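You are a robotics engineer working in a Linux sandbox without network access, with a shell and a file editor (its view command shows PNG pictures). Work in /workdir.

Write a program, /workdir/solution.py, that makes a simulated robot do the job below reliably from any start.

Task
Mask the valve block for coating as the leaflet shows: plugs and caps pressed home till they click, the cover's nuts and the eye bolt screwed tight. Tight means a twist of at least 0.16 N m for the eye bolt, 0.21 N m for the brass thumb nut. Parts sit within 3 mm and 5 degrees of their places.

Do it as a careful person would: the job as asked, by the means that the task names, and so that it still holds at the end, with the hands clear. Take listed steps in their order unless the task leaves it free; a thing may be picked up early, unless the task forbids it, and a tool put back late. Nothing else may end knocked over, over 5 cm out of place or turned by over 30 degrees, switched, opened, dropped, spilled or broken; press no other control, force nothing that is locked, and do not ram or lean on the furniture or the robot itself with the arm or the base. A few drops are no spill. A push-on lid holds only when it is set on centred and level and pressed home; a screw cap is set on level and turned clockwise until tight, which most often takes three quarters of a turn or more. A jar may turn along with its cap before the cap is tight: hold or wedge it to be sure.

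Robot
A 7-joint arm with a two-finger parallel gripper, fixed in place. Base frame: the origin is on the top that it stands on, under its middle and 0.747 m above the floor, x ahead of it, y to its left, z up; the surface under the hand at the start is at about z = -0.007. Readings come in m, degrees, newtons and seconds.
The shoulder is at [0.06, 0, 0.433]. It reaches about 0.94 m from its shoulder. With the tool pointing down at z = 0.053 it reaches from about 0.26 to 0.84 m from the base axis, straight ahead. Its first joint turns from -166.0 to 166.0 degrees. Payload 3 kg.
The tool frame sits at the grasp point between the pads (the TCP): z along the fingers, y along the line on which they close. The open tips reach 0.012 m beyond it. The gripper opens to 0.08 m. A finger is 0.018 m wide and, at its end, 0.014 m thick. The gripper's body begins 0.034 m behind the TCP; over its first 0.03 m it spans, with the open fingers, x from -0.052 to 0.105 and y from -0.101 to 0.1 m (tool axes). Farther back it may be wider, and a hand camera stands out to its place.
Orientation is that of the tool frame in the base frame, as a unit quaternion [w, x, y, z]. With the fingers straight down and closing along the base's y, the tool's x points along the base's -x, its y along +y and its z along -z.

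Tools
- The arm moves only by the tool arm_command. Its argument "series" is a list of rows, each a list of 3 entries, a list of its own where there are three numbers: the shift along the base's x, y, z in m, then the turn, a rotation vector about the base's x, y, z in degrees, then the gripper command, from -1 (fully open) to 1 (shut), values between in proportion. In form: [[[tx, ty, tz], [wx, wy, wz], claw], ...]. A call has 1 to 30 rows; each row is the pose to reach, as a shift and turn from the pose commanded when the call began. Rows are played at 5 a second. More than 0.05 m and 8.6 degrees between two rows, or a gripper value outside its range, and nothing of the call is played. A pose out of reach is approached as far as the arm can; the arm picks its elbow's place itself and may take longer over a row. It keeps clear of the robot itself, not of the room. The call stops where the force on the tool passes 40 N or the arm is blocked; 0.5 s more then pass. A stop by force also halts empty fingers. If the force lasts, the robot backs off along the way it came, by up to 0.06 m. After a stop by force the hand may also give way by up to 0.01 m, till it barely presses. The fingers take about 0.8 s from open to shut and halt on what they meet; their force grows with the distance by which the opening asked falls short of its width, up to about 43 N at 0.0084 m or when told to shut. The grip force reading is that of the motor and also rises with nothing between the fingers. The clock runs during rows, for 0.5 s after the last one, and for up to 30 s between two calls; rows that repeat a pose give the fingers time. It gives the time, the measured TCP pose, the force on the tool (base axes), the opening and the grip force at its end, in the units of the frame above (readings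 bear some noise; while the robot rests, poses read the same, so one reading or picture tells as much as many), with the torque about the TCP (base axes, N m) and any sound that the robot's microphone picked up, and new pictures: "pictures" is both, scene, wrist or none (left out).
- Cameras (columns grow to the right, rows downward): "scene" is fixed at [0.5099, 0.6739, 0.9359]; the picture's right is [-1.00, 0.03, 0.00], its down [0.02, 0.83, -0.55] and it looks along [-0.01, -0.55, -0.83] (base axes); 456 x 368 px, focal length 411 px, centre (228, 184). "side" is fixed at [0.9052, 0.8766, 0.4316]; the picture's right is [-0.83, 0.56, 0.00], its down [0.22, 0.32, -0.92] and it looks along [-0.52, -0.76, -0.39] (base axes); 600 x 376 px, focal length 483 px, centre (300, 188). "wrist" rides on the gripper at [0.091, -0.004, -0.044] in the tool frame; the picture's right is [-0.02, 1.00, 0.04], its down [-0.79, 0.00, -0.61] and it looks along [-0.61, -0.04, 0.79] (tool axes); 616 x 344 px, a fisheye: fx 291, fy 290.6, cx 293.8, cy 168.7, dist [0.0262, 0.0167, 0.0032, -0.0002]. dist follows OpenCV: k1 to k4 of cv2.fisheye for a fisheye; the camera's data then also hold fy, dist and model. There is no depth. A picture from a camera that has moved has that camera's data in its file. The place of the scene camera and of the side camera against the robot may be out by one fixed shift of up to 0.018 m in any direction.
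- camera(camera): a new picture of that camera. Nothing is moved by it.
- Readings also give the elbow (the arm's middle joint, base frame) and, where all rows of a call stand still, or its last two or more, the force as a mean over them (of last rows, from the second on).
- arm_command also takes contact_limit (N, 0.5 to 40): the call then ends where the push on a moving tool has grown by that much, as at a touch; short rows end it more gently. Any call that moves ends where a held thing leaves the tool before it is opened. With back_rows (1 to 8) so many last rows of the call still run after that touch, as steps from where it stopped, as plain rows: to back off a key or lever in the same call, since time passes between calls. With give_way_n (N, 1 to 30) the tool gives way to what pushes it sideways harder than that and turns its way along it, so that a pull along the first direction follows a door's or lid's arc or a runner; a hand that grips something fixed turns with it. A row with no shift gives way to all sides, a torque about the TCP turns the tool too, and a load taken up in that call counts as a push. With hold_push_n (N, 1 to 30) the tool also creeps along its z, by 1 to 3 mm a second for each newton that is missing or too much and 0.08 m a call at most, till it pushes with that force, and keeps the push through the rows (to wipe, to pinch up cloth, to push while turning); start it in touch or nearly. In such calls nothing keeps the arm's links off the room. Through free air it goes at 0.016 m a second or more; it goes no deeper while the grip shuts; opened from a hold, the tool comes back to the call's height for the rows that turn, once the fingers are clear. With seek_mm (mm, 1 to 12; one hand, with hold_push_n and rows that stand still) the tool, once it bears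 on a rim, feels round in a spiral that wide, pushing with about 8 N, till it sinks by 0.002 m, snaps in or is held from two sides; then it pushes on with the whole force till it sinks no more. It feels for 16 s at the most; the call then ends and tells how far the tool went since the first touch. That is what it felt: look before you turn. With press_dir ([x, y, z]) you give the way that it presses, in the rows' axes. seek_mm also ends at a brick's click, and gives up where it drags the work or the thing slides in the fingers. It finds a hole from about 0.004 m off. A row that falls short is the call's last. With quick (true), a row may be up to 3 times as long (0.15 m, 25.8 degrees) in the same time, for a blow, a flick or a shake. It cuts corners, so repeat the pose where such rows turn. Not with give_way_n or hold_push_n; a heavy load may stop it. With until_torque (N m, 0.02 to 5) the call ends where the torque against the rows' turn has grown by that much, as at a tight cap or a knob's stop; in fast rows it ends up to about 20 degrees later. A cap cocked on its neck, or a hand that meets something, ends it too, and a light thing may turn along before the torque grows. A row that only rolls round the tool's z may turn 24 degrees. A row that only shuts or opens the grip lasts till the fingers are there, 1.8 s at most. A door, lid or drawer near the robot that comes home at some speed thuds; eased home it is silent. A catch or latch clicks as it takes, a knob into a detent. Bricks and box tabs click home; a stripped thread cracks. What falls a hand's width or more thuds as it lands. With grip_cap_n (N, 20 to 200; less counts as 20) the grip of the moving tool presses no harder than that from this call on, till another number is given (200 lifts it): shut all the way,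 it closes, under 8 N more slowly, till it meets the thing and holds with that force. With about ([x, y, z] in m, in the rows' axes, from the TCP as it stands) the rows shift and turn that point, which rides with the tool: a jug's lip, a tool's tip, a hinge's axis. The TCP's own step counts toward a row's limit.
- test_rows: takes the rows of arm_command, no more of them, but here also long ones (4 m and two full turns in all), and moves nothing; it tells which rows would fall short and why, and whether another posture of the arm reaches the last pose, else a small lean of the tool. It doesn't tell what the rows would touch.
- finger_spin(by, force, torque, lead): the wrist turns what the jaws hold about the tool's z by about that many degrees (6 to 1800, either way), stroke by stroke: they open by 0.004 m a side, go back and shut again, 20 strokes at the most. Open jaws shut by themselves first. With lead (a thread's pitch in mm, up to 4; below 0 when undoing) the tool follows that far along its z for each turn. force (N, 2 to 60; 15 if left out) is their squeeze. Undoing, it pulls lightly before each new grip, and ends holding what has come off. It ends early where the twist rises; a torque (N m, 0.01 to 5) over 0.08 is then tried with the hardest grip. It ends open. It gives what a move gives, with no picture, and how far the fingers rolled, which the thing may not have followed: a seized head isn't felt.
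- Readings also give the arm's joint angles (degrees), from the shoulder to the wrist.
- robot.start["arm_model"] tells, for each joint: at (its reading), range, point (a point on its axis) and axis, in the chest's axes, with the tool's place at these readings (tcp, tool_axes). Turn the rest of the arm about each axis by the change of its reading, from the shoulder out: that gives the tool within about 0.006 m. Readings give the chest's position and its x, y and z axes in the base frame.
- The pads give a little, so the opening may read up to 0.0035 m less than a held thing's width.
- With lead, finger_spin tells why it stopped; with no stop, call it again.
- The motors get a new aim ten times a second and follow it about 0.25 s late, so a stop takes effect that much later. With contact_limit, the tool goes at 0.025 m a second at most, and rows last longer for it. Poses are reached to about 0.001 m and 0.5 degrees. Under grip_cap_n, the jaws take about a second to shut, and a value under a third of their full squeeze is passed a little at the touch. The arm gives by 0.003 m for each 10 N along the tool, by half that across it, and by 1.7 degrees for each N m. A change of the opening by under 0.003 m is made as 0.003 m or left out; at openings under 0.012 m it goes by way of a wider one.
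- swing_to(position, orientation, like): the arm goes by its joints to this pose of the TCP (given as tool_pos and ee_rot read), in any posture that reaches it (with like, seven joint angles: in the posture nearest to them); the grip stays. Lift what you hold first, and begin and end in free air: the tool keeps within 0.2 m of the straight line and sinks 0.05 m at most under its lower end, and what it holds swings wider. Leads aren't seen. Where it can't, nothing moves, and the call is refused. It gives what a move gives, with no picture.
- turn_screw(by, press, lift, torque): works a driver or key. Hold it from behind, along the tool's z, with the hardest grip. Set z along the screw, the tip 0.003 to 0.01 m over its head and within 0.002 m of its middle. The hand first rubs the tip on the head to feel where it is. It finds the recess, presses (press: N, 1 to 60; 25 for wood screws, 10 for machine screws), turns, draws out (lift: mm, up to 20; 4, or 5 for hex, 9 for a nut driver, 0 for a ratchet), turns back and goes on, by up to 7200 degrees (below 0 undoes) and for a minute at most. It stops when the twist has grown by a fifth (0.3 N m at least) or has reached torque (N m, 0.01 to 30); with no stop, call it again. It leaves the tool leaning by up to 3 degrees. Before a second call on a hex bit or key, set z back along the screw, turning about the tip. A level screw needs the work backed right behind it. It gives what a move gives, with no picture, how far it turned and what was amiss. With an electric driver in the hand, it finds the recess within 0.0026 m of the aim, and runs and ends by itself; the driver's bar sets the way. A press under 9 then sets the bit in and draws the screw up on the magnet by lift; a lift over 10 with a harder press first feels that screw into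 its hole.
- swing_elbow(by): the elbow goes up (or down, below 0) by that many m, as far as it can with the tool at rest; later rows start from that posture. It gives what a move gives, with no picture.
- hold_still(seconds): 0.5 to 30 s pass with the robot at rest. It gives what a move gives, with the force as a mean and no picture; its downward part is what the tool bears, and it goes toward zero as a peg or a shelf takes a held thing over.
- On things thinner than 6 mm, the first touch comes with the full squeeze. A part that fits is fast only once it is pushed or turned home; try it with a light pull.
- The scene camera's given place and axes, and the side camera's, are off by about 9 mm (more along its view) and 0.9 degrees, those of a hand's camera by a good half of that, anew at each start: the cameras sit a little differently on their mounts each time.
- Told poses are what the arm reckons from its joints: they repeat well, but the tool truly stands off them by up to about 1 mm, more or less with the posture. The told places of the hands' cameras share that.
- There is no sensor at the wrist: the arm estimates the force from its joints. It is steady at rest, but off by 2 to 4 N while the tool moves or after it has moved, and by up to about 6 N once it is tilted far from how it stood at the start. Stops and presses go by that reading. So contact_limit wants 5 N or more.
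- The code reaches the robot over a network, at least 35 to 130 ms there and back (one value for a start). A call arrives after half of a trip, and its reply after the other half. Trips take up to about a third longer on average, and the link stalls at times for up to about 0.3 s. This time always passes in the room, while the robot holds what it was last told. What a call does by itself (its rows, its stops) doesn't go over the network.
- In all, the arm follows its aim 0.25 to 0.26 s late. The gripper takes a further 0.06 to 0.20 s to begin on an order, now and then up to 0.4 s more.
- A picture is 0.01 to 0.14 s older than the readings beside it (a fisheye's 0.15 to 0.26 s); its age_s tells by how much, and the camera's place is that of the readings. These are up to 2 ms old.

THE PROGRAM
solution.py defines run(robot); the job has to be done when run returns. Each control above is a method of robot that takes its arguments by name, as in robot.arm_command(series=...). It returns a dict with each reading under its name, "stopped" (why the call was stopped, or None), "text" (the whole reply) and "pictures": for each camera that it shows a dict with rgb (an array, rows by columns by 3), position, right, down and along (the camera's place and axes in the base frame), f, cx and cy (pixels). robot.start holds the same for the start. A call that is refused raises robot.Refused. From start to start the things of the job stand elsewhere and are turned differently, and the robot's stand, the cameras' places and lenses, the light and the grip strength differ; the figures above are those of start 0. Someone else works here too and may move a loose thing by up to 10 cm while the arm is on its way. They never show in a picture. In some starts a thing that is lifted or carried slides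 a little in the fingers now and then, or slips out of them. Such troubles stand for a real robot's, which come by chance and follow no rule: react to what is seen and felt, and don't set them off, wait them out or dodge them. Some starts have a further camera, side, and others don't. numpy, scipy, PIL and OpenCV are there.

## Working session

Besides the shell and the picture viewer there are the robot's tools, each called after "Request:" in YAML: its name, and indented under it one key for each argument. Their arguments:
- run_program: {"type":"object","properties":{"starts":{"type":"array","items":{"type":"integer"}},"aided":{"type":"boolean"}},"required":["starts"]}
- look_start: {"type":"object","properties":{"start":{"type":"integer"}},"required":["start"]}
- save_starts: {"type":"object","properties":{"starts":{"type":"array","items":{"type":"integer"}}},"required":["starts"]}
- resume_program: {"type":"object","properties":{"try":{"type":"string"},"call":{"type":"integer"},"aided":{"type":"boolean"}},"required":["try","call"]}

Start 0 reads:
time_s: 0.0
tool_pos: [0.3274, 0.3581, 0.3307]
ee_rot: [0.0, 0.001, 1.0, 0.0]
wrist_force: [0.0, 0.0, 0.0]
wrist_torque: [0.0, 0.0, 0.0]
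opening: 0.08
gripper_force: 0.1
joint angles: [51.6, -8.8, 1.6, 145.0, 0.4, 43.8, 53.1]
elbow: [0.079, 0.0279, 0.7579]
chest position: [0.0001, -0.0001, 0.4328]
chest axes: [[1.0, -0.0004, 0.0], [0.0004, 1.0, 0.0], [0.0, 0.0, 1.0]]
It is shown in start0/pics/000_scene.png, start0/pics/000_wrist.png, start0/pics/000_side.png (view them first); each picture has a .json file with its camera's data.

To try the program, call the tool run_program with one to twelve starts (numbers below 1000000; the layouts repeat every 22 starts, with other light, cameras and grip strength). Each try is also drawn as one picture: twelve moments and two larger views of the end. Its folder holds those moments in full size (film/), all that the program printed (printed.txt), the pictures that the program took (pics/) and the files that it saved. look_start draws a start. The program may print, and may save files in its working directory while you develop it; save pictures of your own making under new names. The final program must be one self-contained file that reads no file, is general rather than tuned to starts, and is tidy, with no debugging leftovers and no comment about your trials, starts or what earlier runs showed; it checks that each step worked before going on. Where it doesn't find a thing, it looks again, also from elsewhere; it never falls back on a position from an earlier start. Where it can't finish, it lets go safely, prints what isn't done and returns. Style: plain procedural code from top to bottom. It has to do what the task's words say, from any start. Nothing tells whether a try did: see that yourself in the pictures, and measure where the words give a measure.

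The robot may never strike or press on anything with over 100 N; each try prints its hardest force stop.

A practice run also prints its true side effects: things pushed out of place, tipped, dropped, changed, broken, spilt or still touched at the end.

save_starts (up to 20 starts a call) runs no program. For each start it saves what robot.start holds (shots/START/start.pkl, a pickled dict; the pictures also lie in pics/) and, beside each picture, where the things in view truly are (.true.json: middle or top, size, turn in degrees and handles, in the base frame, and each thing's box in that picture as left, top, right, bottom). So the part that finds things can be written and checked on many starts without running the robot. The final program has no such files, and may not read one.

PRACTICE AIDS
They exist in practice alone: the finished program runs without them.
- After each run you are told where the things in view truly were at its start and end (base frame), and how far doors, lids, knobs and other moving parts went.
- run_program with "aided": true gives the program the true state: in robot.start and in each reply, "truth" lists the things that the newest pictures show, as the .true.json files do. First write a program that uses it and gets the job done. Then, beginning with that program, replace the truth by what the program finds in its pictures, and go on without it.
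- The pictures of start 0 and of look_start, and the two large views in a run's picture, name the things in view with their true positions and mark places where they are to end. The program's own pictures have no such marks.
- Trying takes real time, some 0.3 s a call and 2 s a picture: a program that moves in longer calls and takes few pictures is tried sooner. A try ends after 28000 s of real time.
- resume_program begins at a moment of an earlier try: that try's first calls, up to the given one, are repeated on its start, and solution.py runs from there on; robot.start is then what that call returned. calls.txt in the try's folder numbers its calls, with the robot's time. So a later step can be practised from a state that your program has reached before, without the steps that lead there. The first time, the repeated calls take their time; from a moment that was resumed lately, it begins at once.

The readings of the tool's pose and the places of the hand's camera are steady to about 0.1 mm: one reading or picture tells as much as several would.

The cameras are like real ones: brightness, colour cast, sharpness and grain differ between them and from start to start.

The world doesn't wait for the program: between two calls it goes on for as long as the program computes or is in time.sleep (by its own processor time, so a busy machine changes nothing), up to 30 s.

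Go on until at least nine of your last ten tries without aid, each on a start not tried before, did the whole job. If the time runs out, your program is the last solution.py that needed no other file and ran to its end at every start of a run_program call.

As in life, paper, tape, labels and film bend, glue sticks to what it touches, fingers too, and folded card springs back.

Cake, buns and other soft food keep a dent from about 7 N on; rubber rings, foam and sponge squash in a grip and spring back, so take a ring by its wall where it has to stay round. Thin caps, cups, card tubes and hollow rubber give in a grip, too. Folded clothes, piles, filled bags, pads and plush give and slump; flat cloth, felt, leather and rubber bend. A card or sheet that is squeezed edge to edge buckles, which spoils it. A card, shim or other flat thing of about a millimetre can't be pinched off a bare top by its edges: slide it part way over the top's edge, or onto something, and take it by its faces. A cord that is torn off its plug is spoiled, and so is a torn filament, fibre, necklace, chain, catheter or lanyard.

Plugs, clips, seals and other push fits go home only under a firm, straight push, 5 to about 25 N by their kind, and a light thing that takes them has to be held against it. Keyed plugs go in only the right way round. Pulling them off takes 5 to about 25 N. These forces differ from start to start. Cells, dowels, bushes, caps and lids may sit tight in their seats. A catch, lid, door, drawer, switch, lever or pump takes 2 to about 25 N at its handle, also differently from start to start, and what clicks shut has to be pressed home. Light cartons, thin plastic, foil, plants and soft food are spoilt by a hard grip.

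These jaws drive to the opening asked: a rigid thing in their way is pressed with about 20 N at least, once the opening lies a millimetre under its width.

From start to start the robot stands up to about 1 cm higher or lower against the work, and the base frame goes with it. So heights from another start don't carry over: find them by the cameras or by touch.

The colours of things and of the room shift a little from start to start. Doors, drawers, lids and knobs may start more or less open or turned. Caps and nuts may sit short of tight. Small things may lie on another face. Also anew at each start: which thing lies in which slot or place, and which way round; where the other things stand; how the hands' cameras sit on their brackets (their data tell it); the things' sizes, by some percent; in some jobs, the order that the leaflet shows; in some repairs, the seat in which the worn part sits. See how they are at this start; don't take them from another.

```bash
cd /workdir; ls -laR . | head -50; cat start0/pics/*.json; nproc; free -g; python3 -c "import cv2, numpy, scipy; print(cv2.__version__, numpy.__version__, scipy.__version__)"; pip list 2>/dev/null
```

```text
.:
total 16
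drwxr-xr-x  4 agent agent 4096 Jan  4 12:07 .
drwxr-xr-x 22 root  root  4096 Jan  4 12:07 ..
drwxr-xr-x  2 agent agent 4096 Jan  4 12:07 pics
drwxr-xr-x  3 agent agent 4096 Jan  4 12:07 start0

./pics:
total 8
drwxr-xr-x 2 agent agent 4096 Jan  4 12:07 .
drwxr-xr-x 4 agent agent 4096 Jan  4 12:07 ..

./start0:
total 12
drwxr-xr-x 3 agent agent 4096 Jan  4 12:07 .
drwxr-xr-x 4 agent agent 4096 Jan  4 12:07 ..
drwxr-xr-x 2 agent agent 4096 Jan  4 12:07 pics

./start0/pics:
total 936
drwxr-xr-x 2 agent agent   4096 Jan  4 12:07 .
drwxr-xr-x 3 agent agent   4096 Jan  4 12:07 ..
-rw-r--r-- 1 agent agent    198 Jan  1  1970 000_scene.json
-rw-r--r-- 1 agent agent 286065 Jan  1  1970 000_scene.png
-rw-r--r-- 1 agent agent    197 Jan  1  1970 000_side.json
-rw-r--r-- 1 agent agent 308399 Jan  1  1970 000_side.png
-rw-r--r-- 1 agent agent    274 Jan  1  1970 000_wrist.json
-rw-r--r-- 1 agent agent 338372 Jan  1  1970 000_wrist.png
{"position": [0.5099, 0.6739, 0.9359], "right": [-0.9997, 0.0263, 0.0], "down": [0.0219, 0.8332, -0.5526], "along": [-0.0145, -0.5524, -0.8335], "f": 411.4, "cx": 228.0, "cy": 184.0, "age_s": 0.014}{"position": [0.9052, 0.8766, 0.4316], "right": [-0.8252, 0.5648, 0.0], "down": [0.2197, 0.3209, -0.9213], "along": [-0.5204, -0.7602, -0.3889], "f": 482.8, "cx": 300.0, "cy": 188.0, "age_s": 0.02}{"position": [0.2369, 0.3547, 0.3743], "right": [0.0243, 0.999, -0.0363], "down": [0.7922, 0.0029, 0.6102], "along": [0.6097, -0.0436, -0.7914], "f": 291.0, "cx": 293.8, "cy": 168.7, "fy": 290.6, "dist": [0.0262, 0.0167, 0.0032, -0.0002], "model": "fisheye", "age_s": 0.247}2
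               total        used        free      shared  buff/cache   available
Mem:               3           0           3           0           0           3
Swap:              0           0           0
4.12.0 2.3.5 1.16.1
```

View /workdir/start0/pics/000_scene.png

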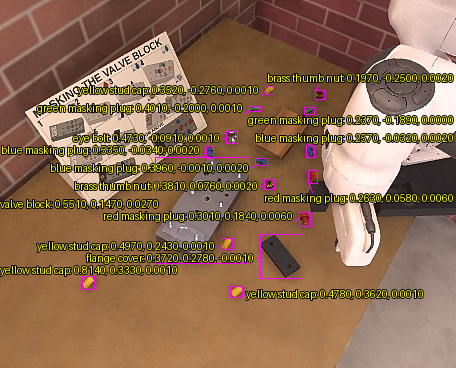

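View /workdir/start0/pics/000_wrist.png

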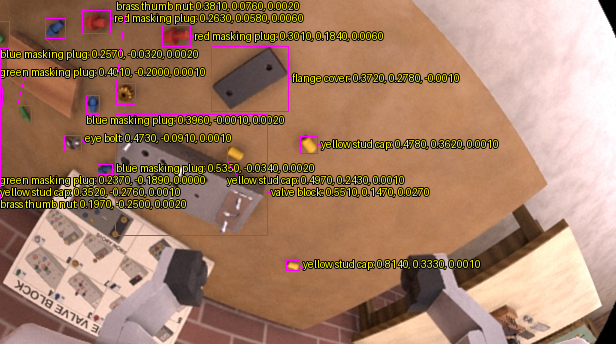

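View /workdir/start0/pics/000_side.png

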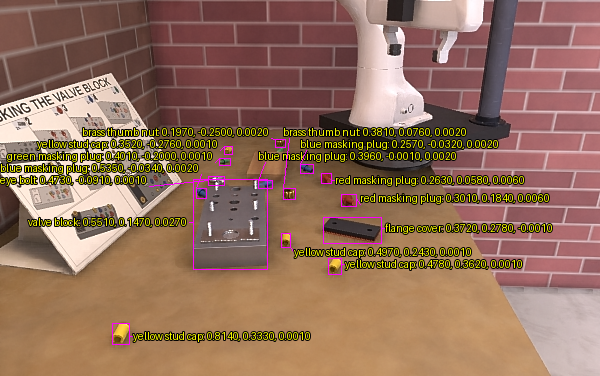

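Request:
save_starts:
  starts: [0,1,2,3,4,5,6,7,8,9,10,11,12,13,14,15,16,17,18,19]

```text
shots/0: start.pkl, pics/000_scene.true.json, pics/000_wrist.true.json, pics/000_side.true.json
shots/1: start.pkl, pics/000_scene.true.json, pics/000_wrist.true.json, pics/000_side.true.json
shots/2: start.pkl, pics/000_scene.true.json, pics/000_wrist.true.json, pics/000_side.true.json
shots/3: start.pkl, pics/000_scene.true.json, pics/000_wrist.true.json, pics/000_side.true.json
shots/4: start.pkl, pics/000_scene.true.json, pics/000_wrist.true.json, pics/000_side.true.json
shots/5: start.pkl, pics/000_scene.true.json, pics/000_wrist.true.json, pics/000_side.true.json
shots/6: start.pkl, pics/000_scene.true.json, pics/000_wrist.true.json, pics/000_side.true.json
shots/7: start.pkl, pics/000_scene.true.json, pics/000_wrist.true.json, pics/000_side.true.json
shots/8: start.pkl, pics/000_scene.true.json, pics/000_wrist.true.json, pics/000_side.true.json
shots/9: start.pkl, pics/000_scene.true.json, pics/000_wrist.true.json, pics/000_side.true.json
shots/10: start.pkl, pics/000_scene.true.json, pics/000_wrist.true.json, pics/000_side.true.json
shots/11: start.pkl, pics/000_scene.true.json, pics/000_wrist.true.json, pics/000_side.true.json
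shots/12: start.pkl, pics/000_scene.true.json, pics/000_wrist.true.json, pics/000_side.true.json
shots/13: start.pkl, pics/000_scene.true.json, pics/000_wrist.true.json, pics/000_side.true.json
shots/14: start.pkl, pics/000_scene.true.json, pics/000_wrist.true.json, pics/000_side.true.json
shots/15: start.pkl, pics/000_scene.true.json, pics/000_wrist.true.json, pics/000_side.true.json
shots/16: start.pkl, pics/000_scene.true.json, pics/000_wrist.true.json, pics/000_side.true.json
shots/17: start.pkl, pics/000_scene.true.json, pics/000_wrist.true.json, pics/000_side.true.json
shots/18: start.pkl, pics/000_scene.true.json, pics/000_wrist.true.json, pics/000_side.true.json
shots/19: start.pkl, pics/000_scene.true.json, pics/000_wrist.true.json, pics/000_side.true.json
```

Request:
save_starts:
  starts: [20,21,22,23,24,25]

```text
shots/20: start.pkl, pics/000_scene.true.json, pics/000_wrist.true.json, pics/000_side.true.json
shots/21: start.pkl, pics/000_scene.true.json, pics/000_wrist.true.json, pics/000_side.true.json
shots/22: start.pkl, pics/000_scene.true.json, pics/000_wrist.true.json, pics/000_side.true.json
shots/23: start.pkl, pics/000_scene.true.json, pics/000_wrist.true.json, pics/000_side.true.json
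shots/24: start.pkl, pics/000_scene.true.json, pics/000_wrist.true.json, pics/000_side.true.json
shots/25: start.pkl, pics/000_scene.true.json, pics/000_wrist.true.json, pics/000_side.true.json
```

```bash
cd /workdir; ls shots/0 shots/0/pics; cat shots/0/pics/000_scene.true.json; echo; python3 -c "
import pickle
d=pickle.load(open('shots/0/start.pkl','rb'))
for k,v in d.items():
    if k!='pictures': print(k, v)
for k,v in d['pictures'].items(): print(k,{a:(b if a!='rgb' else b.shape) for a,b in v.items()})
"
```

```text
shots/0:
pics
start.pkl

shots/0/pics:
000_scene.json
000_scene.png
000_scene.true.json
000_side.json
000_side.png
000_side.true.json
000_wrist.json
000_wrist.png
000_wrist.true.json
{"time_s": 0.0, "things": [{"name": "flange cover", "centre": [0.372, 0.278, -0.001], "size": [0.044, 0.1, 0.013], "yaw": -148.0, "tilt": 0, "foot_top_z": [-0.007, 0.006], "box": [260, 234, 301, 278]}, {"name": "red masking plug", "centre": [0.263, 0.058, 0.006], "size": [0.025, 0.025, 0.033], "yaw": -105.0, "tilt": 90, "foot_top_z": [-0.007, 0.018], "box": [308, 170, 317, 183]}, {"name": "red masking plug", "centre": [0.301, 0.184, 0.006], "size": [0.025, 0.025, 0.033], "yaw": -90.0, "tilt": 90, "foot_top_z": [-0.007, 0.018], "box": [299, 212, 310, 226]}, {"name": "blue masking plug", "centre": [0.396, -0.001, 0.002], "size": [0.019, 0.019, 0.033], "yaw": -71.0, "tilt": 102, "foot_top_z": [-0.013, 0.017], "box": [255, 158, 267, 165]}, {"name": "blue masking plug", "centre": [0.535, -0.034, 0.002], "size": [0.019, 0.019, 0.033], "yaw": 147.0, "tilt": 102, "foot_top_z": [-0.013, 0.017], "box": [206, 146, 213, 158]}, {"name": "blue masking plug", "centre": [0.257, -0.032, 0.002], "size": [0.019, 0.019, 0.033], "yaw": 137.0, "tilt": 103, "foot_top_z": [-0.012, 0.016], "box":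 [306, 145, 314, 157]}, {"name": "green masking plug", "centre": [0.401, -0.2, 0.001], "size": [0.015, 0.015, 0.033], "yaw": -160.0, "tilt": 96, "foot_top_z": [-0.009, 0.01], "box": [249, 106, 260, 111]}, {"name": "green masking plug", "centre": [0.237, -0.189, 0.0], "size": [0.015, 0.015, 0.033], "yaw": -33.0, "tilt": 96, "foot_top_z": [-0.01, 0.011], "box": [304, 107, 314, 114]}, {"name": "yellow stud cap", "centre": [0.352, -0.276, 0.001], "size": [0.015, 0.015, 0.025], "yaw": -134.0, "tilt": 90, "foot_top_z": [-0.007, 0.009], "box": [265, 86, 273, 94]}, {"name": "yellow stud cap", "centre": [0.814, 0.333, 0.001], "size": [0.015, 0.015, 0.025], "yaw": 55.0, "tilt": 90, "foot_top_z": [-0.007, 0.009], "box": [82, 276, 94, 289]}, {"name": "yellow stud cap", "centre": [0.497, 0.243, 0.001], "size": [0.015, 0.015, 0.025], "yaw": 54.0, "tilt": 90, "foot_top_z": [-0.007, 0.009], "box": [221, 238, 232, 249]}, {"name": "yellow stud cap", "centre": [0.478, 0.362, 0.001], "size": [0.015, 0.015, 0.025], "yaw": 35.0, "tilt": 90, "foot_top_z": [-0.007, 0.009], "box": [230, 286, 242, 297]}, {"name": "brass thumb nut", "centre": [0.381, 0.076, 0.002], "size": [0.027, 0.027, 0.017], "yaw": 30.0, "tilt": 0, "foot_top_z": [-0.007, 0.01], "box": [264, 179, 274, 189]}, {"name": "brass thumb nut", "centre": [0.197, -0.25, 0.002], "size": [0.027, 0.027, 0.017], "yaw": 51.0, "tilt": 0, "foot_top_z": [-0.007, 0.01], "box": [315, 90, 324, 99]}, {"name": "eye bolt", "centre": [0.473, -0.091, 0.001], "size": [0.036, 0.019, 0.05], "yaw": 8.0, "tilt": 101, "foot_top_z": [-0.013, 0.015], "box": [226, 131, 237, 143]}, {"name": "valve block", "centre": [0.551, 0.147, 0.027], "size": [0.26, 0.119, 0.068], "yaw": -120.0, "tilt": 0, "foot_top_z": [-0.007, 0.062], "box": [155, 157, 249, 263]}]}
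stopped None
text time_s: 0.0
tool_pos: [0.3274, 0.3581, 0.3307]
ee_rot: [0.0, 0.001, 1.0, 0.0]
wrist_force: [0.0, 0.0, 0.0]
wrist_torque: [0.0, 0.0, 0.0]
opening: 0.08
gripper_force: 0.1
joint angles: [51.6, -8.8, 1.6, 145.0, 0.4, 43.8, 53.1]
elbow: [0.079, 0.0279, 0.7579]
chest position: [0.0001, -0.0001, 0.4328]
chest axes: [[1.0, -0.0004, 0.0], [0.0004, 1.0, 0.0], [0.0, 0.0, 1.0]]
time_s 0.0
tool_pos [0.3274, 0.3581, 0.3307]
ee_rot [0.0, 0.001, 1.0, 0.0]
wrist_force [0.0, 0.0, 0.0]
wrist_torque [0.0, 0.0, 0.0]
opening 0.08
gripper_force 0.1
joint angles [51.6, -8.8, 1.6, 145.0, 0.4, 43.8, 53.1]
elbow [0.079, 0.0279, 0.7579]
chest position [0.0001, -0.0001, 0.4328]
chest axes [[1.0, -0.0004, 0.0], [0.0004, 1.0, 0.0], [0.0, 0.0, 1.0]]
arm_model {'at': [51.63, -8.76, 1.65, 144.96, 0.39, 43.83, 53.05], 'range': [[-164.0, 164.0], [-99.0, 99.0], [-164.0, 164.0], [6.0, 174.0], [-164.0, 164.0], [-33.0, 179.0], [-209.0, 119.0]], 'point': [[0.06, 0.0, 0.0], [0.06, 0.0, 0.0], [0.0301, -0.0377, 0.3124], [0.0789, 0.0277, 0.3249], [0.2742, 0.2878, 0.1048], [0.2742, 0.2878, 0.1048], [0.3271, 0.358, -0.0022]], 'axis': [[0.0, 0.0, 1.0], [-0.7841, 0.6207, 0.0], [-0.0945, -0.1194, 0.9883], [-0.8014, 0.5981, -0.0044], [0.4165, 0.5528, -0.7218], [-0.7984, 0.6021, 0.0004], [-0.0007, -0.0003, -1.0]], 'slides': [False, False, False, False, False, False, False], 'tcp': [0.3271, 0.358, -0.1022], 'tool_axes': [[-1.0, 0.0012, 0.0007], [0.0012, 1.0, -0.0003], [-0.0007, -0.0003, -1.0]]}
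scene {'position': array([0.5099, 0.6739, 0.9359]), 'right': array([-0.9997,  0.0263,  0.    ]), 'down': array([ 0.0219,  0.8332, -0.5526]), 'along': array([-0.0145, -0.5524, -0.8335]), 'f': 411.4, 'cx': 228.0, 'cy': 184.0, 'age_s': 0.014, 'rgb': (368, 456, 3)}
wrist {'position': array([0.2369, 0.3547, 0.3743]), 'right': array([ 0.0243,  0.999 , -0.0363]), 'down': array([0.7922, 0.0029, 0.6102]), 'along': array([ 0.6097, -0.0436, -0.7914]), 'f': 291.0, 'cx': 293.8, 'cy': 168.7, 'fy': 290.6, 'dist': array([ 0.0262,  0.0167,  0.0032, -0.0002]), 'model': 'fisheye', 'age_s': 0.247, 'rgb': (344, 616, 3)}
side {'position': array([0.9052, 0.8766, 0.4316]), 'right': array([-0.8252,  0.5648,  0.    ]), 'down': array([ 0.2197,  0.3209, -0.9213]), 'along': array([-0.5204, -0.7602, -0.3889]), 'f': 482.8, 'cx': 300.0, 'cy': 188.0, 'age_s': 0.02, 'rgb': (376, 600, 3)}
```

```bash
cd /workdir; mkdir -p v; cat > sheet.py <<'E'
import cv2, numpy as np, sys
def sheet(files,out,cols=3,scale=1):
    ims=[cv2.imread(f) if isinstance(f,str) else f for f in files]
    ims=[cv2.resize(i,None,fx=scale,fy=scale,interpolation=cv2.INTER_CUBIC) for i in ims]
    h=max(i.shape[0] for i in ims); w=max(i.shape[1] for i in ims)
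    rows=(len(ims)+cols-1)//cols
    S=np.zeros((rows*h,cols*w,3),np.uint8)
    for k,i in enumerate(ims):
        S[k//cols*h:k//cols*h+i.shape[0],k%cols*w:k%cols*w+i.shape[1]]=i
    cv2.imwrite(out,S)
if __name__=='__main__':
    sheet(sys.argv[4:],sys.argv[1],int(sys.argv[2]),float(sys.argv[3]))
E
python3 sheet.py v/a.png 4 1 $(for i in $(seq 0 11); do echo shots/$i/pics/000_scene.png; done)
python3 sheet.py v/b.png 4 1 $(for i in $(seq 12 23); do echo shots/$i/pics/000_scene.png; done)
python3 sheet.py v/c.png 1 3 shots/0/pics/000_scene.png
python3 - <<'E'
import json,pickle,collections
for s in range(26):
    d=pickle.load(open(f'shots/{s}/start.pkl','rb'))
    th={}
    for c in d['pictures']:
        for t in json.load(open(f'shots/{s}/pics/000_{c}.true.json'))['things']:
            th[(t['name'],tuple(t['centre']))]=t
    cnt=collections.Counter(k[0] for k in th)
    b=[t for t in th.values() if t['name']=='valve block'][0]
    print(s,list(d['pictures']),d['tool_pos'],b['centre'],b['size'],b['yaw'],b['foot_top_z'],{k.split()[0]:v for k,v in cnt.items()})
E
```

```text
0 ['scene', 'wrist', 'side'] [0.3274, 0.3581, 0.3307] [0.551, 0.147, 0.027] [0.26, 0.119, 0.068] -120.0 [-0.007, 0.062] {'flange': 1, 'red': 2, 'blue': 3, 'green': 2, 'yellow': 4, 'brass': 2, 'eye': 1, 'valve': 1}Traceback (most recent call last):
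  File "<stdin>", line 9, in <module>
IndexError: list index out of range
```

View /workdir/v/a.png

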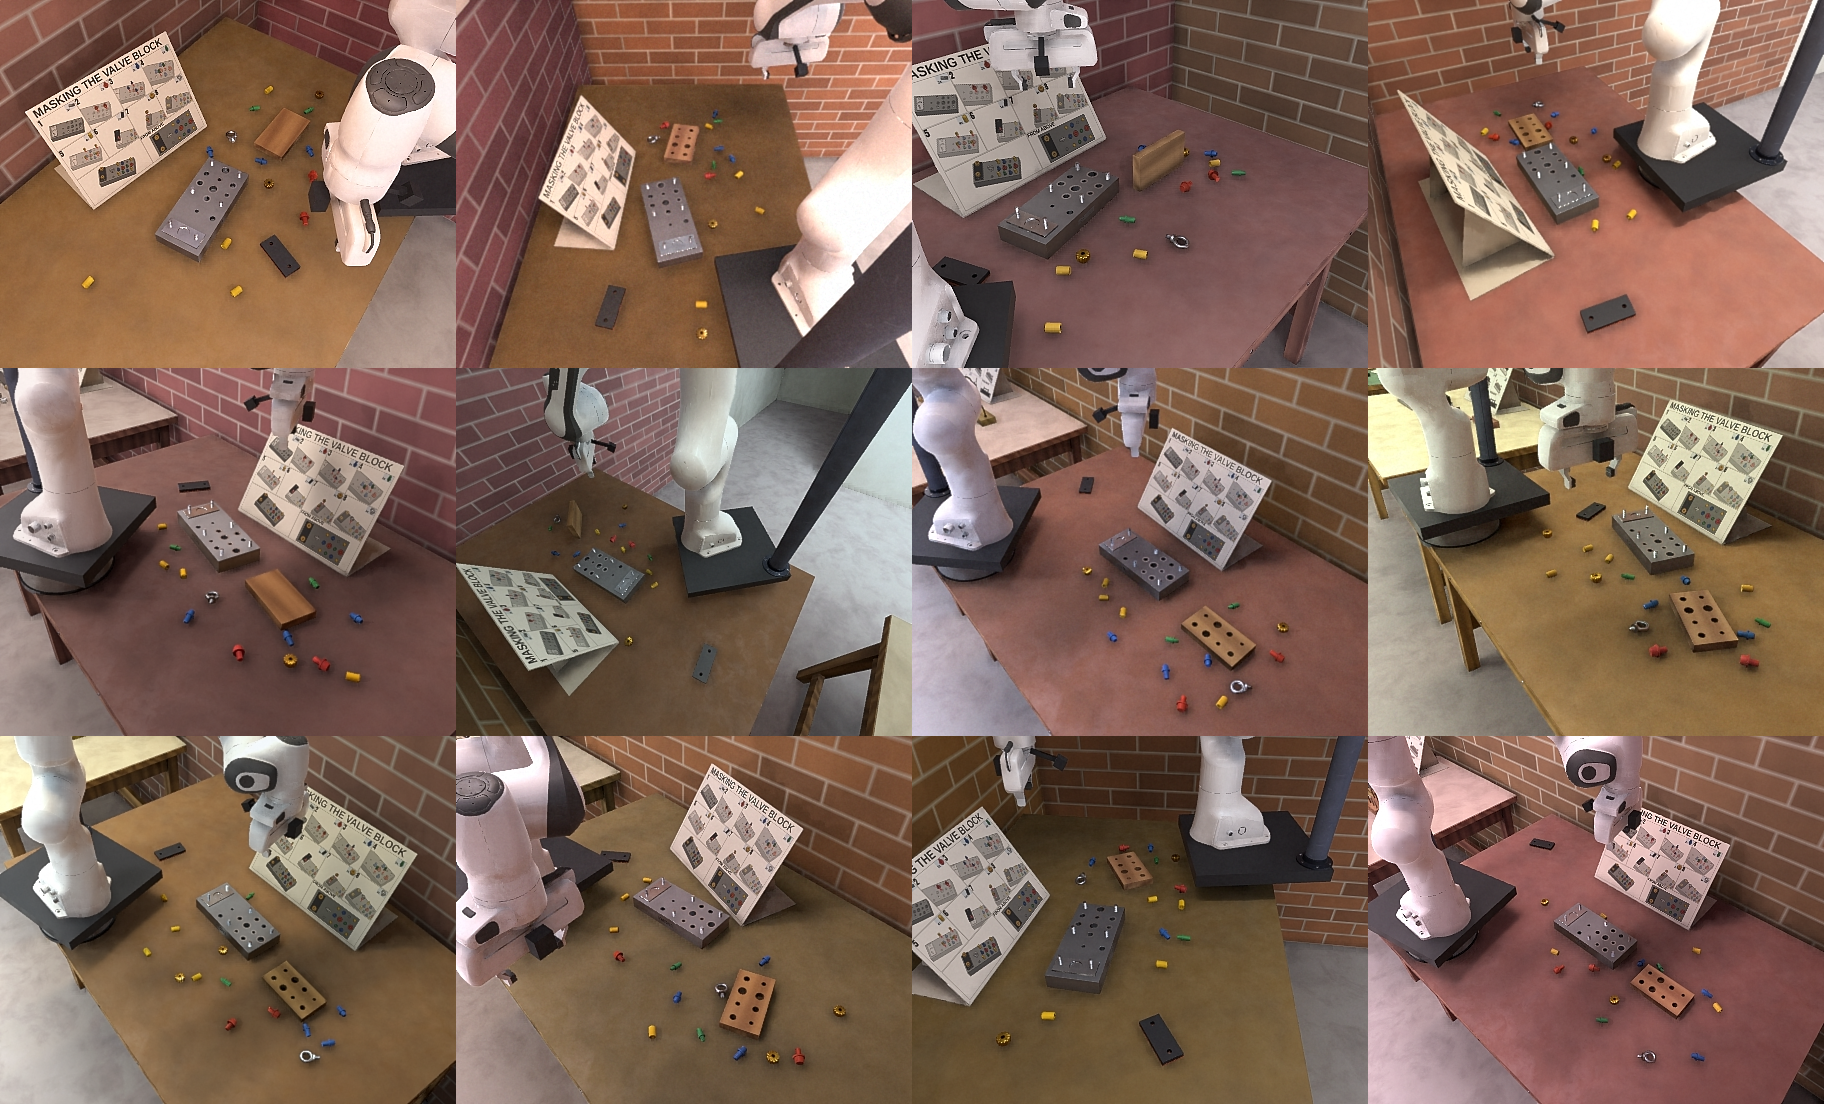

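View /workdir/v/c.png

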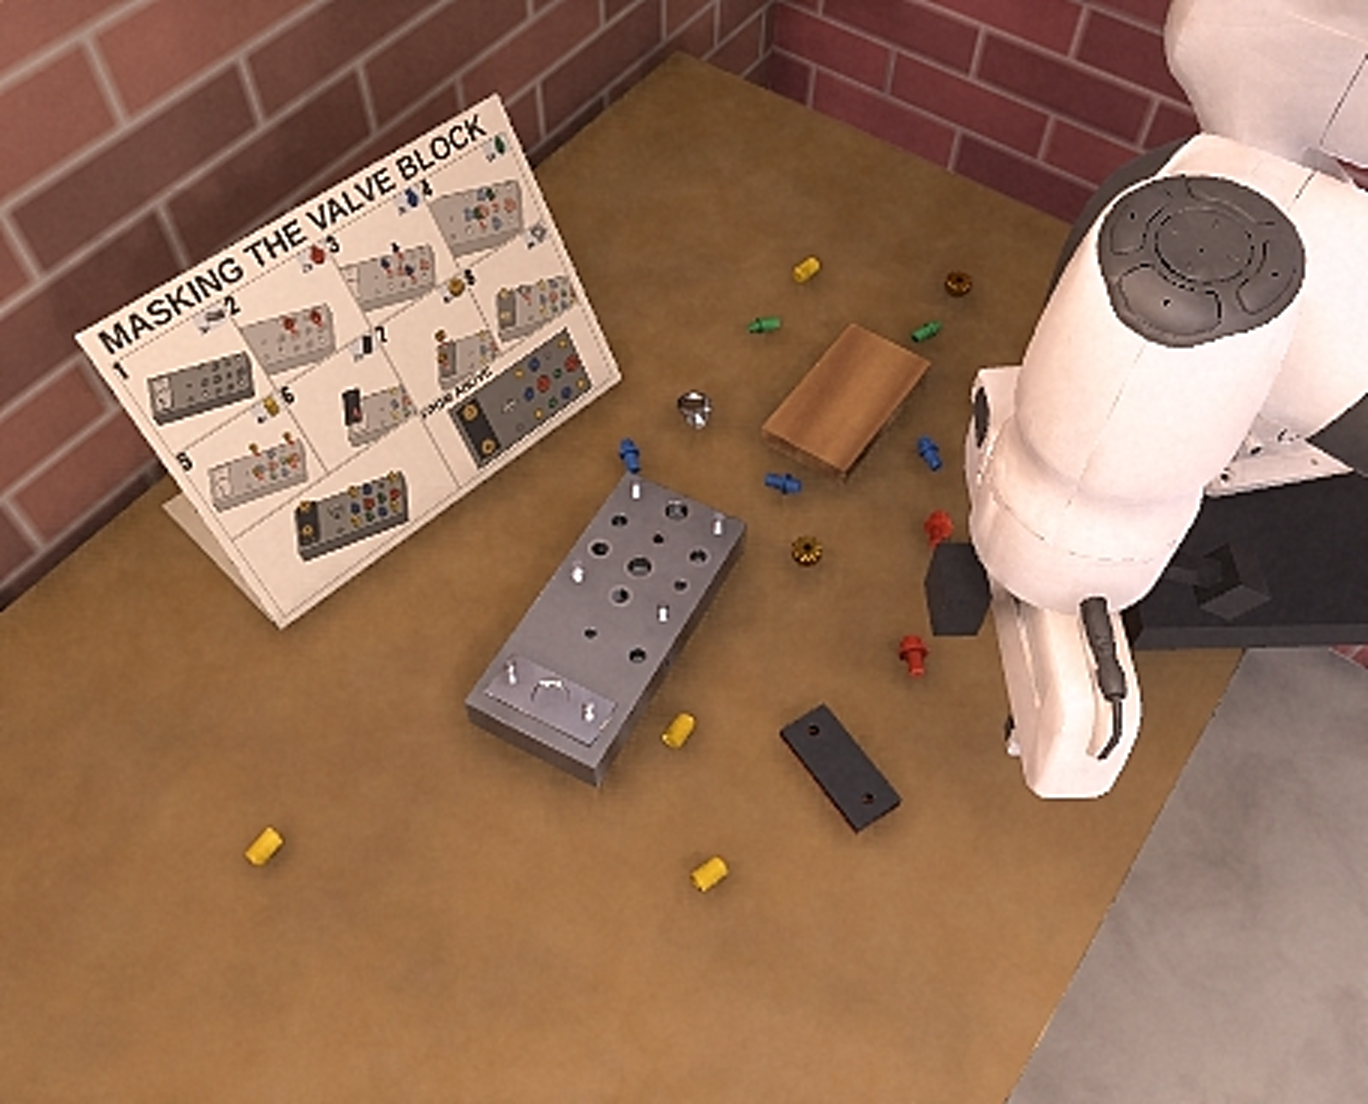

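```bash
cd /workdir; python3 - <<'E'
import json,pickle,collections
for s in range(26):
    d=pickle.load(open(f'shots/{s}/start.pkl','rb'))
    th={}
    for c in d['pictures']:
        for t in json.load(open(f'shots/{s}/pics/000_{c}.true.json'))['things']:
            th[(t['name'],tuple(t['centre']))]=t
    cnt=collections.Counter(k[0] for k in th)
    print(s,list(d['pictures']),d['tool_pos'],d['ee_rot'],{k.split()[0]:v for k,v in cnt.items()})
    for b in th.values():
        if b['name']=='valve block':print('    ',b['centre'],b['size'],b['yaw'],b['foot_top_z'])
    w=d['pictures']['wrist']; print('    ',w['rgb'].shape,w['f'],w['cx'],w['cy'],w.get('model'),w.get('dist'),w['position']-d['tool_pos'],w['along'],w['right'])
E
cat shots/1/pics/000_scene.true.json
```

```text
0 ['scene', 'wrist', 'side'] [0.3274, 0.3581, 0.3307] [0.0, 0.001, 1.0, 0.0] {'flange': 1, 'red': 2, 'blue': 3, 'green': 2, 'yellow': 4, 'brass': 2, 'eye': 1, 'valve': 1}
     [0.551, 0.147, 0.027] [0.26, 0.119, 0.068] -120.0 [-0.007, 0.062]
     (344, 616, 3) 291.0 293.8 168.7 fisheye [ 0.0262  0.0167  0.0032 -0.0002] [-0.0905 -0.0034  0.0436] [ 0.6097 -0.0436 -0.7914] [ 0.0243  0.999  -0.0363]
1 ['scene', 'wrist', 'side'] [0.5415, -0.0472, 0.3453] [0.0, 0.0, 1.0, 0.0] {'flange': 1, 'red': 2, 'blue': 3, 'green': 2, 'yellow': 4, 'brass': 2, 'eye': 1, 'plug': 1}
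     (344, 616, 3) 278.1 295.1 164.7 fisheye [0.0136 0.0123 0.0015 0.0001] [-0.0875 -0.0051  0.0426] [ 0.5012 -0.0661 -0.8628] [ 0.0323  0.9978 -0.0578]
2 ['scene', 'wrist', 'side'] [0.5265, -0.1895, 0.2601] [0.0, 0.0, 1.0, 0.0] {'flange': 1, 'red': 2, 'blue': 3, 'green': 2, 'yellow': 4, 'brass': 2, 'eye': 1, 'valve': 1}
     [0.448, -0.197, 0.026] [0.263, 0.121, 0.069] -37.0 [-0.009, 0.06]
     (344, 616, 3) 267.7 306.5 168.7 fisheye [-0.0009  0.0112  0.0049  0.0005] [-0.0827 -0.0045  0.0458] [ 0.6214 -0.022  -0.7832] [ 0.001   0.9996 -0.0274]
3 ['scene', 'wrist', 'side'] [0.2846, -0.4044, 0.2518] [0.0, 0.0, 1.0, 0.0] {'flange': 1, 'red': 2, 'blue': 3, 'green': 2, 'yellow': 4, 'brass': 2, 'eye': 1, 'plug': 1}
     (344, 616, 3) 272.5 307.0 171.5 fisheye [ 0.0395  0.0204 -0.0004  0.0005] [-0.0879  0.0033  0.0462] [ 0.6317  0.0025 -0.7752] [-0.0673  0.9964 -0.0515]
4 ['scene', 'wrist', 'side'] [0.4727, 0.286, 0.288] [0.0, 0.001, 1.0, 0.0] {'flange': 1, 'red': 2, 'blue': 3, 'green': 2, 'yellow': 4, 'brass': 2, 'eye': 1, 'leaflet': 1}
     (344, 616, 3) 273.2 321.8 168.8 fisheye [0.0331 0.0107 0.0052 0.0004] [-0.0879 -0.0038  0.0471] [ 0.521  -0.0015 -0.8536] [0.0307 0.9994 0.0171]
5 ['scene', 'wrist', 'side'] [0.4234, -0.2948, 0.2584] [0.0, 0.002, 1.0, 0.0] {'flange': 1, 'red': 2, 'blue': 3, 'green': 2, 'yellow': 4, 'brass': 2, 'eye': 1, 'plug': 1}
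     (344, 616, 3) 273.0 326.5 173.5 fisheye [0.0212 0.0045 0.0044 0.0006] [-0.0816  0.0061  0.0426] [ 0.5649  0.035  -0.8244] [-0.0259  0.9994  0.0248]
6 ['scene', 'wrist', 'side'] [0.4739, 0.1035, 0.3363] [0.0, 0.0, 1.0, 0.0] {'flange': 1, 'red': 2, 'blue': 3, 'green': 2, 'yellow': 4, 'brass': 2, 'eye': 1, 'leaflet': 1}
     (344, 616, 3) 279.6 306.7 176.4 fisheye [0.0106 0.0113 0.0045 0.0009] [-0.0933  0.0027  0.047 ] [ 0.524   0.0089 -0.8516] [-0.027   0.9996 -0.0062]
7 ['scene', 'wrist', 'side'] [0.4625, 0.1453, 0.2789] [0.0, 0.0, 1.0, 0.0] {'flange': 1, 'red': 2, 'blue': 3, 'green': 2, 'yellow': 4, 'brass': 2, 'eye': 1, 'valve': 1}
     [0.378, 0.382, 0.03] [0.253, 0.116, 0.067] -14.0 [-0.003, 0.064]
     (344, 616, 3) 262.7 295.9 167.7 fisheye [0.0105 0.0163 0.0034 0.0005] [-0.0881 -0.0053  0.0486] [ 0.5336 -0.0562 -0.8439] [ 0.0639  0.9976 -0.0261]
8 ['scene', 'wrist', 'side'] [0.4605, 0.318, 0.3083] [0.0, 0.0, 1.0, 0.0] {'flange': 1, 'red': 2, 'blue': 3, 'green': 2, 'yellow': 4, 'brass': 2, 'eye': 1, 'valve': 1}
     [0.387, 0.264, 0.024] [0.25, 0.115, 0.066] -15.0 [-0.008, 0.057]
     (344, 616, 3) 261.8 308.0 175.4 fisheye [0.0261 0.0075 0.0049 0.0003] [-0.0897  0.0025  0.0475] [ 0.6145 -0.05   -0.7874] [0.1027 0.9946 0.017 ]
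9 ['scene', 'wrist', 'side'] [0.4545, -0.2252, 0.3109] [0.0, 0.0, 1.0, 0.0] {'flange': 1, 'red': 2, 'blue': 3, 'green': 2, 'yellow': 4, 'brass': 2, 'eye': 1}
     (344, 616, 3) 275.5 318.4 163.2 fisheye [ 0.0136  0.0187  0.0063 -0.0002] [-0.0821 -0.0002  0.0434] [ 0.494  -0.0048 -0.8696] [-0.0657  0.997  -0.0429]
10 ['scene', 'wrist', 'side'] [0.5498, 0.0991, 0.2795] [0.0, 0.0, 1.0, 0.0] {'flange': 1, 'red': 2, 'blue': 3, 'green': 2, 'yellow': 4, 'brass': 2, 'eye': 1, 'leaflet': 1}
     (344, 616, 3) 287.0 310.9 174.4 fisheye [ 0.0095  0.0245  0.0033 -0.0001] [-0.0917 -0.005   0.0467] [ 0.6272  0.0611 -0.7764] [-0.113   0.9935 -0.0129]
11 ['scene', 'wrist', 'side'] [0.4513, 0.3307, 0.326] [0.0, 0.002, 1.0, 0.0] {'flange': 1, 'red': 2, 'blue': 3, 'green': 2, 'yellow': 4, 'brass': 2, 'eye': 1, 'leaflet': 1}
     (344, 616, 3) 279.0 302.3 167.2 fisheye [0.0239 0.0158 0.0025 0.0004] [-0.0854 -0.0019  0.0473] [ 0.5997 -0.0455 -0.799 ] [0.1047 0.9942 0.022 ]
12 ['scene', 'wrist', 'side'] [0.2762, 0.468, 0.3071] [0.0, -0.001, 1.0, 0.0] {'flange': 1, 'red': 2, 'blue': 3, 'green': 2, 'yellow': 4, 'brass': 2, 'eye': 1, 'plug': 1}
     (344, 616, 3) 284.0 306.4 181.3 fisheye [-0.0323  0.0148  0.0035 -0.0001] [-0.0921  0.0065  0.0477] [ 0.4943  0.0128 -0.8692] [0.0227 0.9993 0.0276]
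13 ['scene', 'wrist', 'side'] [0.2847, 0.3719, 0.3172] [-0.001, 0.001, 1.0, 0.001] {'flange': 1, 'red': 2, 'blue': 3, 'green': 2, 'yellow': 4, 'brass': 2, 'eye': 1, 'valve': 1}
     [0.419, 0.257, 0.031] [0.255, 0.117, 0.067] 180.0 [-0.003, 0.065]
     (344, 616, 3) 283.9 312.9 168.4 fisheye [ 0.0361  0.0153  0.0043 -0.0002] [-0.0895 -0.0003  0.0463] [ 0.5747  0.0419 -0.8172] [-0.0034  0.9988  0.0488]
14 ['scene', 'wrist', 'side'] [0.2562, 0.3336, 0.3171] [0.0, 0.0, 1.0, 0.0] {'flange': 1, 'red': 2, 'blue': 3, 'green': 2, 'yellow': 4, 'brass': 2, 'eye': 1, 'leaflet': 1}
     (344, 616, 3) 267.1 300.5 171.9 fisheye [ 0.0027  0.0144  0.003  -0.0002] [-0.0844 -0.0043  0.0423] [ 0.5419 -0.0153 -0.8403] [-0.0556  0.997  -0.054 ]
15 ['scene', 'wrist', 'side'] [0.4721, -0.1127, 0.3179] [0.0, 0.0, 1.0, 0.0] {'flange': 1, 'red': 2, 'blue': 3, 'green': 2, 'yellow': 4, 'brass': 2, 'eye': 1, 'valve': 1}
     [0.463, -0.08, 0.026] [0.267, 0.123, 0.07] -14.0 [-0.009, 0.061]
     (344, 616, 3) 283.7 295.8 182.3 fisheye [ 0.0211  0.0224  0.003  -0.    ] [-0.0874  0.0057  0.0447] [ 0.5607 -0.027  -0.8275] [ 0.0426  0.9991 -0.0037]
16 ['scene', 'wrist', 'side'] [0.5422, 0.0467, 0.2815] [0.0, 0.001, 1.0, 0.0] {'flange': 1, 'red': 2, 'blue': 3, 'green': 2, 'yellow': 4, 'brass': 2, 'eye': 1}
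     (344, 616, 3) 265.0 300.0 169.3 fisheye [0.0325 0.0066 0.0061 0.0003] [-0.0883  0.0038  0.0445] [ 0.5854  0.0162 -0.8106] [0.0481 0.9973 0.0546]
17 ['scene', 'wrist', 'side'] [0.4721, -0.1127, 0.3371] [0.0, 0.001, 1.0, 0.001] {'flange': 1, 'red': 2, 'blue': 3, 'green': 2, 'yellow': 4, 'brass': 2, 'eye': 1}
     (344, 616, 3) 291.8 306.4 161.7 fisheye [ 0.027   0.0021  0.004  -0.0001] [-0.0915 -0.0011  0.0464] [ 0.5253  0.0064 -0.8508] [-0.02    0.9998 -0.0049]
18 ['scene', 'wrist', 'side'] [0.5585, -0.0444, 0.248] [0.001, -0.001, 1.0, 0.0] {'flange': 1, 'red': 2, 'blue': 3, 'green': 2, 'yellow': 4, 'brass': 2, 'eye': 1, 'plug': 1}
     (344, 616, 3) 274.9 323.0 172.5 fisheye [ 0.0211  0.0215  0.0037 -0.0006] [-0.084  -0.0023  0.0426] [ 0.5051  0.0063 -0.8631] [0.0604 0.9973 0.0427]
19 ['scene', 'wrist', 'side'] [0.3773, 0.3146, 0.2512] [0.0, 0.001, 1.0, 0.0] {'flange': 1, 'red': 2, 'blue': 3, 'green': 2, 'yellow': 4, 'brass': 2, 'eye': 1, 'valve': 1}
     [0.417, 0.086, 0.036] [0.282, 0.129, 0.074] -32.0 [-0.001, 0.073]
     (344, 616, 3) 271.0 310.3 171.0 fisheye [ 0.0339  0.0283 -0.0006  0.0006] [-0.0894  0.0066  0.0486] [ 0.6207  0.0074 -0.7839] [-0.0426  0.9988 -0.0242]
20 ['scene', 'wrist', 'side'] [0.4194, 0.1415, 0.3366] [0.0, 0.0, 1.0, 0.0] {'flange': 1, 'red': 2, 'blue': 3, 'green': 2, 'yellow': 4, 'brass': 2, 'eye': 1, 'leaflet': 1}
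     (344, 616, 3) 260.3 303.8 171.8 fisheye [0.0248 0.0083 0.0062 0.0001] [-0.0846  0.0025  0.0442] [ 0.6005 -0.0355 -0.7988] [-0.0156  0.9983 -0.0561]
21 ['scene', 'wrist', 'side'] [0.4101, 0.2593, 0.2477] [0.0, -0.001, 1.0, 0.0] {'flange': 1, 'red': 2, 'blue': 3, 'green': 2, 'yellow': 4, 'brass': 2, 'eye': 1, 'valve': 1}
     [0.452, 0.202, 0.028] [0.253, 0.116, 0.067] 6.0 [-0.006, 0.061]
     (344, 616, 3) 271.3 311.7 166.6 fisheye [0.0126 0.0295 0.003  0.0001] [-0.0858  0.0012  0.0429] [ 0.5997  0.0034 -0.8003] [-0.0348  0.9992 -0.0219]
22 ['scene', 'wrist', 'side'] [0.4486, -0.0613, 0.3345] [0.0, 0.0, 1.0, 0.0] {'flange': 1, 'red': 2, 'blue': 3, 'green': 2, 'yellow': 4, 'brass': 2, 'eye': 1, 'plug': 1}
     (344, 616, 3) 264.6 308.0 171.8 fisheye [0.0307 0.0213 0.0065 0.0006] [-0.0839 -0.0047  0.0438] [ 0.5167 -0.0279 -0.8557] [0.0894 0.9958 0.0216]
23 ['scene', 'wrist', 'side'] [0.4446, 0.0339, 0.3196] [0.0, 0.0, 1.0, -0.001] {'flange': 1, 'red': 2, 'blue': 3, 'green': 2, 'yellow': 4, 'brass': 2, 'eye': 1, 'plug': 1}
     (344, 616, 3) 284.9 312.6 173.3 fisheye [0.0163 0.0122 0.0036 0.0005] [-0.0897 -0.0002  0.0459] [ 0.4946  0.0357 -0.8684] [0.0142 0.9987 0.0492]
24 ['scene', 'wrist', 'side'] [0.2627, -0.3861, 0.3149] [0.0, 0.0, 1.0, 0.0] {'flange': 1, 'red': 2, 'blue': 3, 'green': 2, 'yellow': 4, 'brass': 2, 'eye': 1, 'valve': 1}
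     [0.448, -0.197, 0.026] [0.263, 0.121, 0.069] -37.0 [-0.009, 0.06]
     (344, 616, 3) 247.9 305.8 173.6 fisheye [ 0.0657  0.0157  0.0051 -0.0004] [-0.0908 -0.0031  0.0469] [ 0.5543 -0.0289 -0.8318] [-0.0561  0.9959 -0.0719]
25 ['scene', 'wrist', 'side'] [0.484, -0.0346, 0.2708] [0.0, 0.0, 1.0, 0.0] {'flange': 1, 'red': 2, 'blue': 3, 'green': 2, 'yellow': 4, 'brass': 2, 'eye': 1, 'leaflet': 1}
     (344, 616, 3) 267.6 300.8 172.7 fisheye [0.0542 0.0085 0.0068 0.0007] [-0.0863  0.0032  0.0426] [ 0.5903 -0.0651 -0.8046] [ 0.0051  0.9971 -0.077 ]
{"time_s": 0.0, "things": [{"name": "flange cover", "centre": [0.098, 0.496, 0.006], "size": [0.047, 0.107, 0.013], "yaw": 69.0, "tilt": 0, "foot_top_z": [-0.001, 0.012], "box": [139, 285, 170, 330]}, {"name": "red masking plug", "centre": [0.751, 0.274, 0.012], "size": [0.027, 0.027, 0.035], "yaw": -57.0, "tilt": 90, "foot_top_z": [-0.001, 0.026], "box": [204, 122, 213, 129]}, {"name": "red masking plug", "centre": [0.482, 0.153, 0.012], "size": [0.027, 0.027, 0.035], "yaw": 90.0, "tilt": 90, "foot_top_z": [-0.001, 0.026], "box": [248, 172, 259, 180]}, {"name": "blue masking plug", "centre": [0.787, 0.069, 0.008], "size": [0.02, 0.02, 0.035], "yaw": 148.0, "tilt": 103, "foot_top_z": [-0.005, 0.022], "box": [256, 110, 262, 119]}, {"name": "blue masking plug", "centre": [0.604, 0.096, 0.009], "size": [0.02, 0.02, 0.035], "yaw": 27.0, "tilt": 103, "foot_top_z": [-0.008, 0.025], "box": [258, 145, 268, 151]}, {"name": "blue masking plug", "centre": [0.547, 0.061, 0.008], "size": [0.02, 0.02, 0.035], "yaw": -37.0, "tilt": 102, "foot_top_z": [-0.007, 0.024], "box": [273, 155, 279, 163]}, {"name": "green masking plug", "centre": [0.749, 0.067, 0.007], "size": [0.016, 0.016, 0.035], "yaw": -20.0, "tilt": 96, "foot_top_z": [-0.005, 0.018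]}, {"name": "green masking plug", "centre": [0.528, 0.13, 0.007], "size": [0.016, 0.016, 0.035], "yaw": -70.0, "tilt": 96, "foot_top_z": [-0.005, 0.018]}, {"name": "yellow stud cap", "centre": [0.32, 0.029, 0.007], "size": [0.016, 0.016, 0.027], "yaw": -126.0, "tilt": 90, "foot_top_z": [-0.001, 0.015], "box": [299, 207, 309, 215]}, {"name": "yellow stud cap", "centre": [0.724, 0.107, 0.007], "size": [0.016, 0.016, 0.027], "yaw": 46.0, "tilt": 90, "foot_top_z": [-0.001, 0.015], "box": [249, 123, 257, 130]}, {"name": "yellow stud cap", "centre": [0.471, 0.058, 0.007], "size": [0.016, 0.016, 0.027], "yaw": 127.0, "tilt": 90, "foot_top_z": [-0.001, 0.015], "box": [279, 171, 287, 179]}, {"name": "yellow stud cap", "centre": [0.065, 0.264, 0.007], "size": [0.016, 0.016, 0.027], "yaw": -101.0, "tilt": 90, "foot_top_z": [-0.001, 0.015], "box": [240, 301, 251, 308]}, {"name": "brass thumb nut", "centre": [0.296, 0.185, 0.008], "size": [0.029, 0.029, 0.018], "yaw": 160.0, "tilt": 0, "foot_top_z": [-0.001, 0.017], "box": [252, 219, 261, 229]}, {"name": "brass thumb nut", "centre": [-0.007, 0.277, 0.008], "size": [0.029, 0.029, 0.018], "yaw": -9.0, "tilt": 0, "foot_top_z": [-0.001, 0.017], "box": [240, 327, 251, 340]}, {"name": "eye bolt", "centre": [0.693, 0.321, 0.007], "size": [0.038, 0.02, 0.053], "yaw": -177.0, "tilt": 101, "foot_top_z": [-0.008, 0.022], "box": [191, 135, 205, 143]}, {"name": "plug holder", "centre": [0.649, 0.221, 0.01], "size": [0.174, 0.096, 0.023], "yaw": -20.0, "tilt": 0, "foot_top_z": [-0.001, 0.021], "box": [208, 124, 243, 165]}]}
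```

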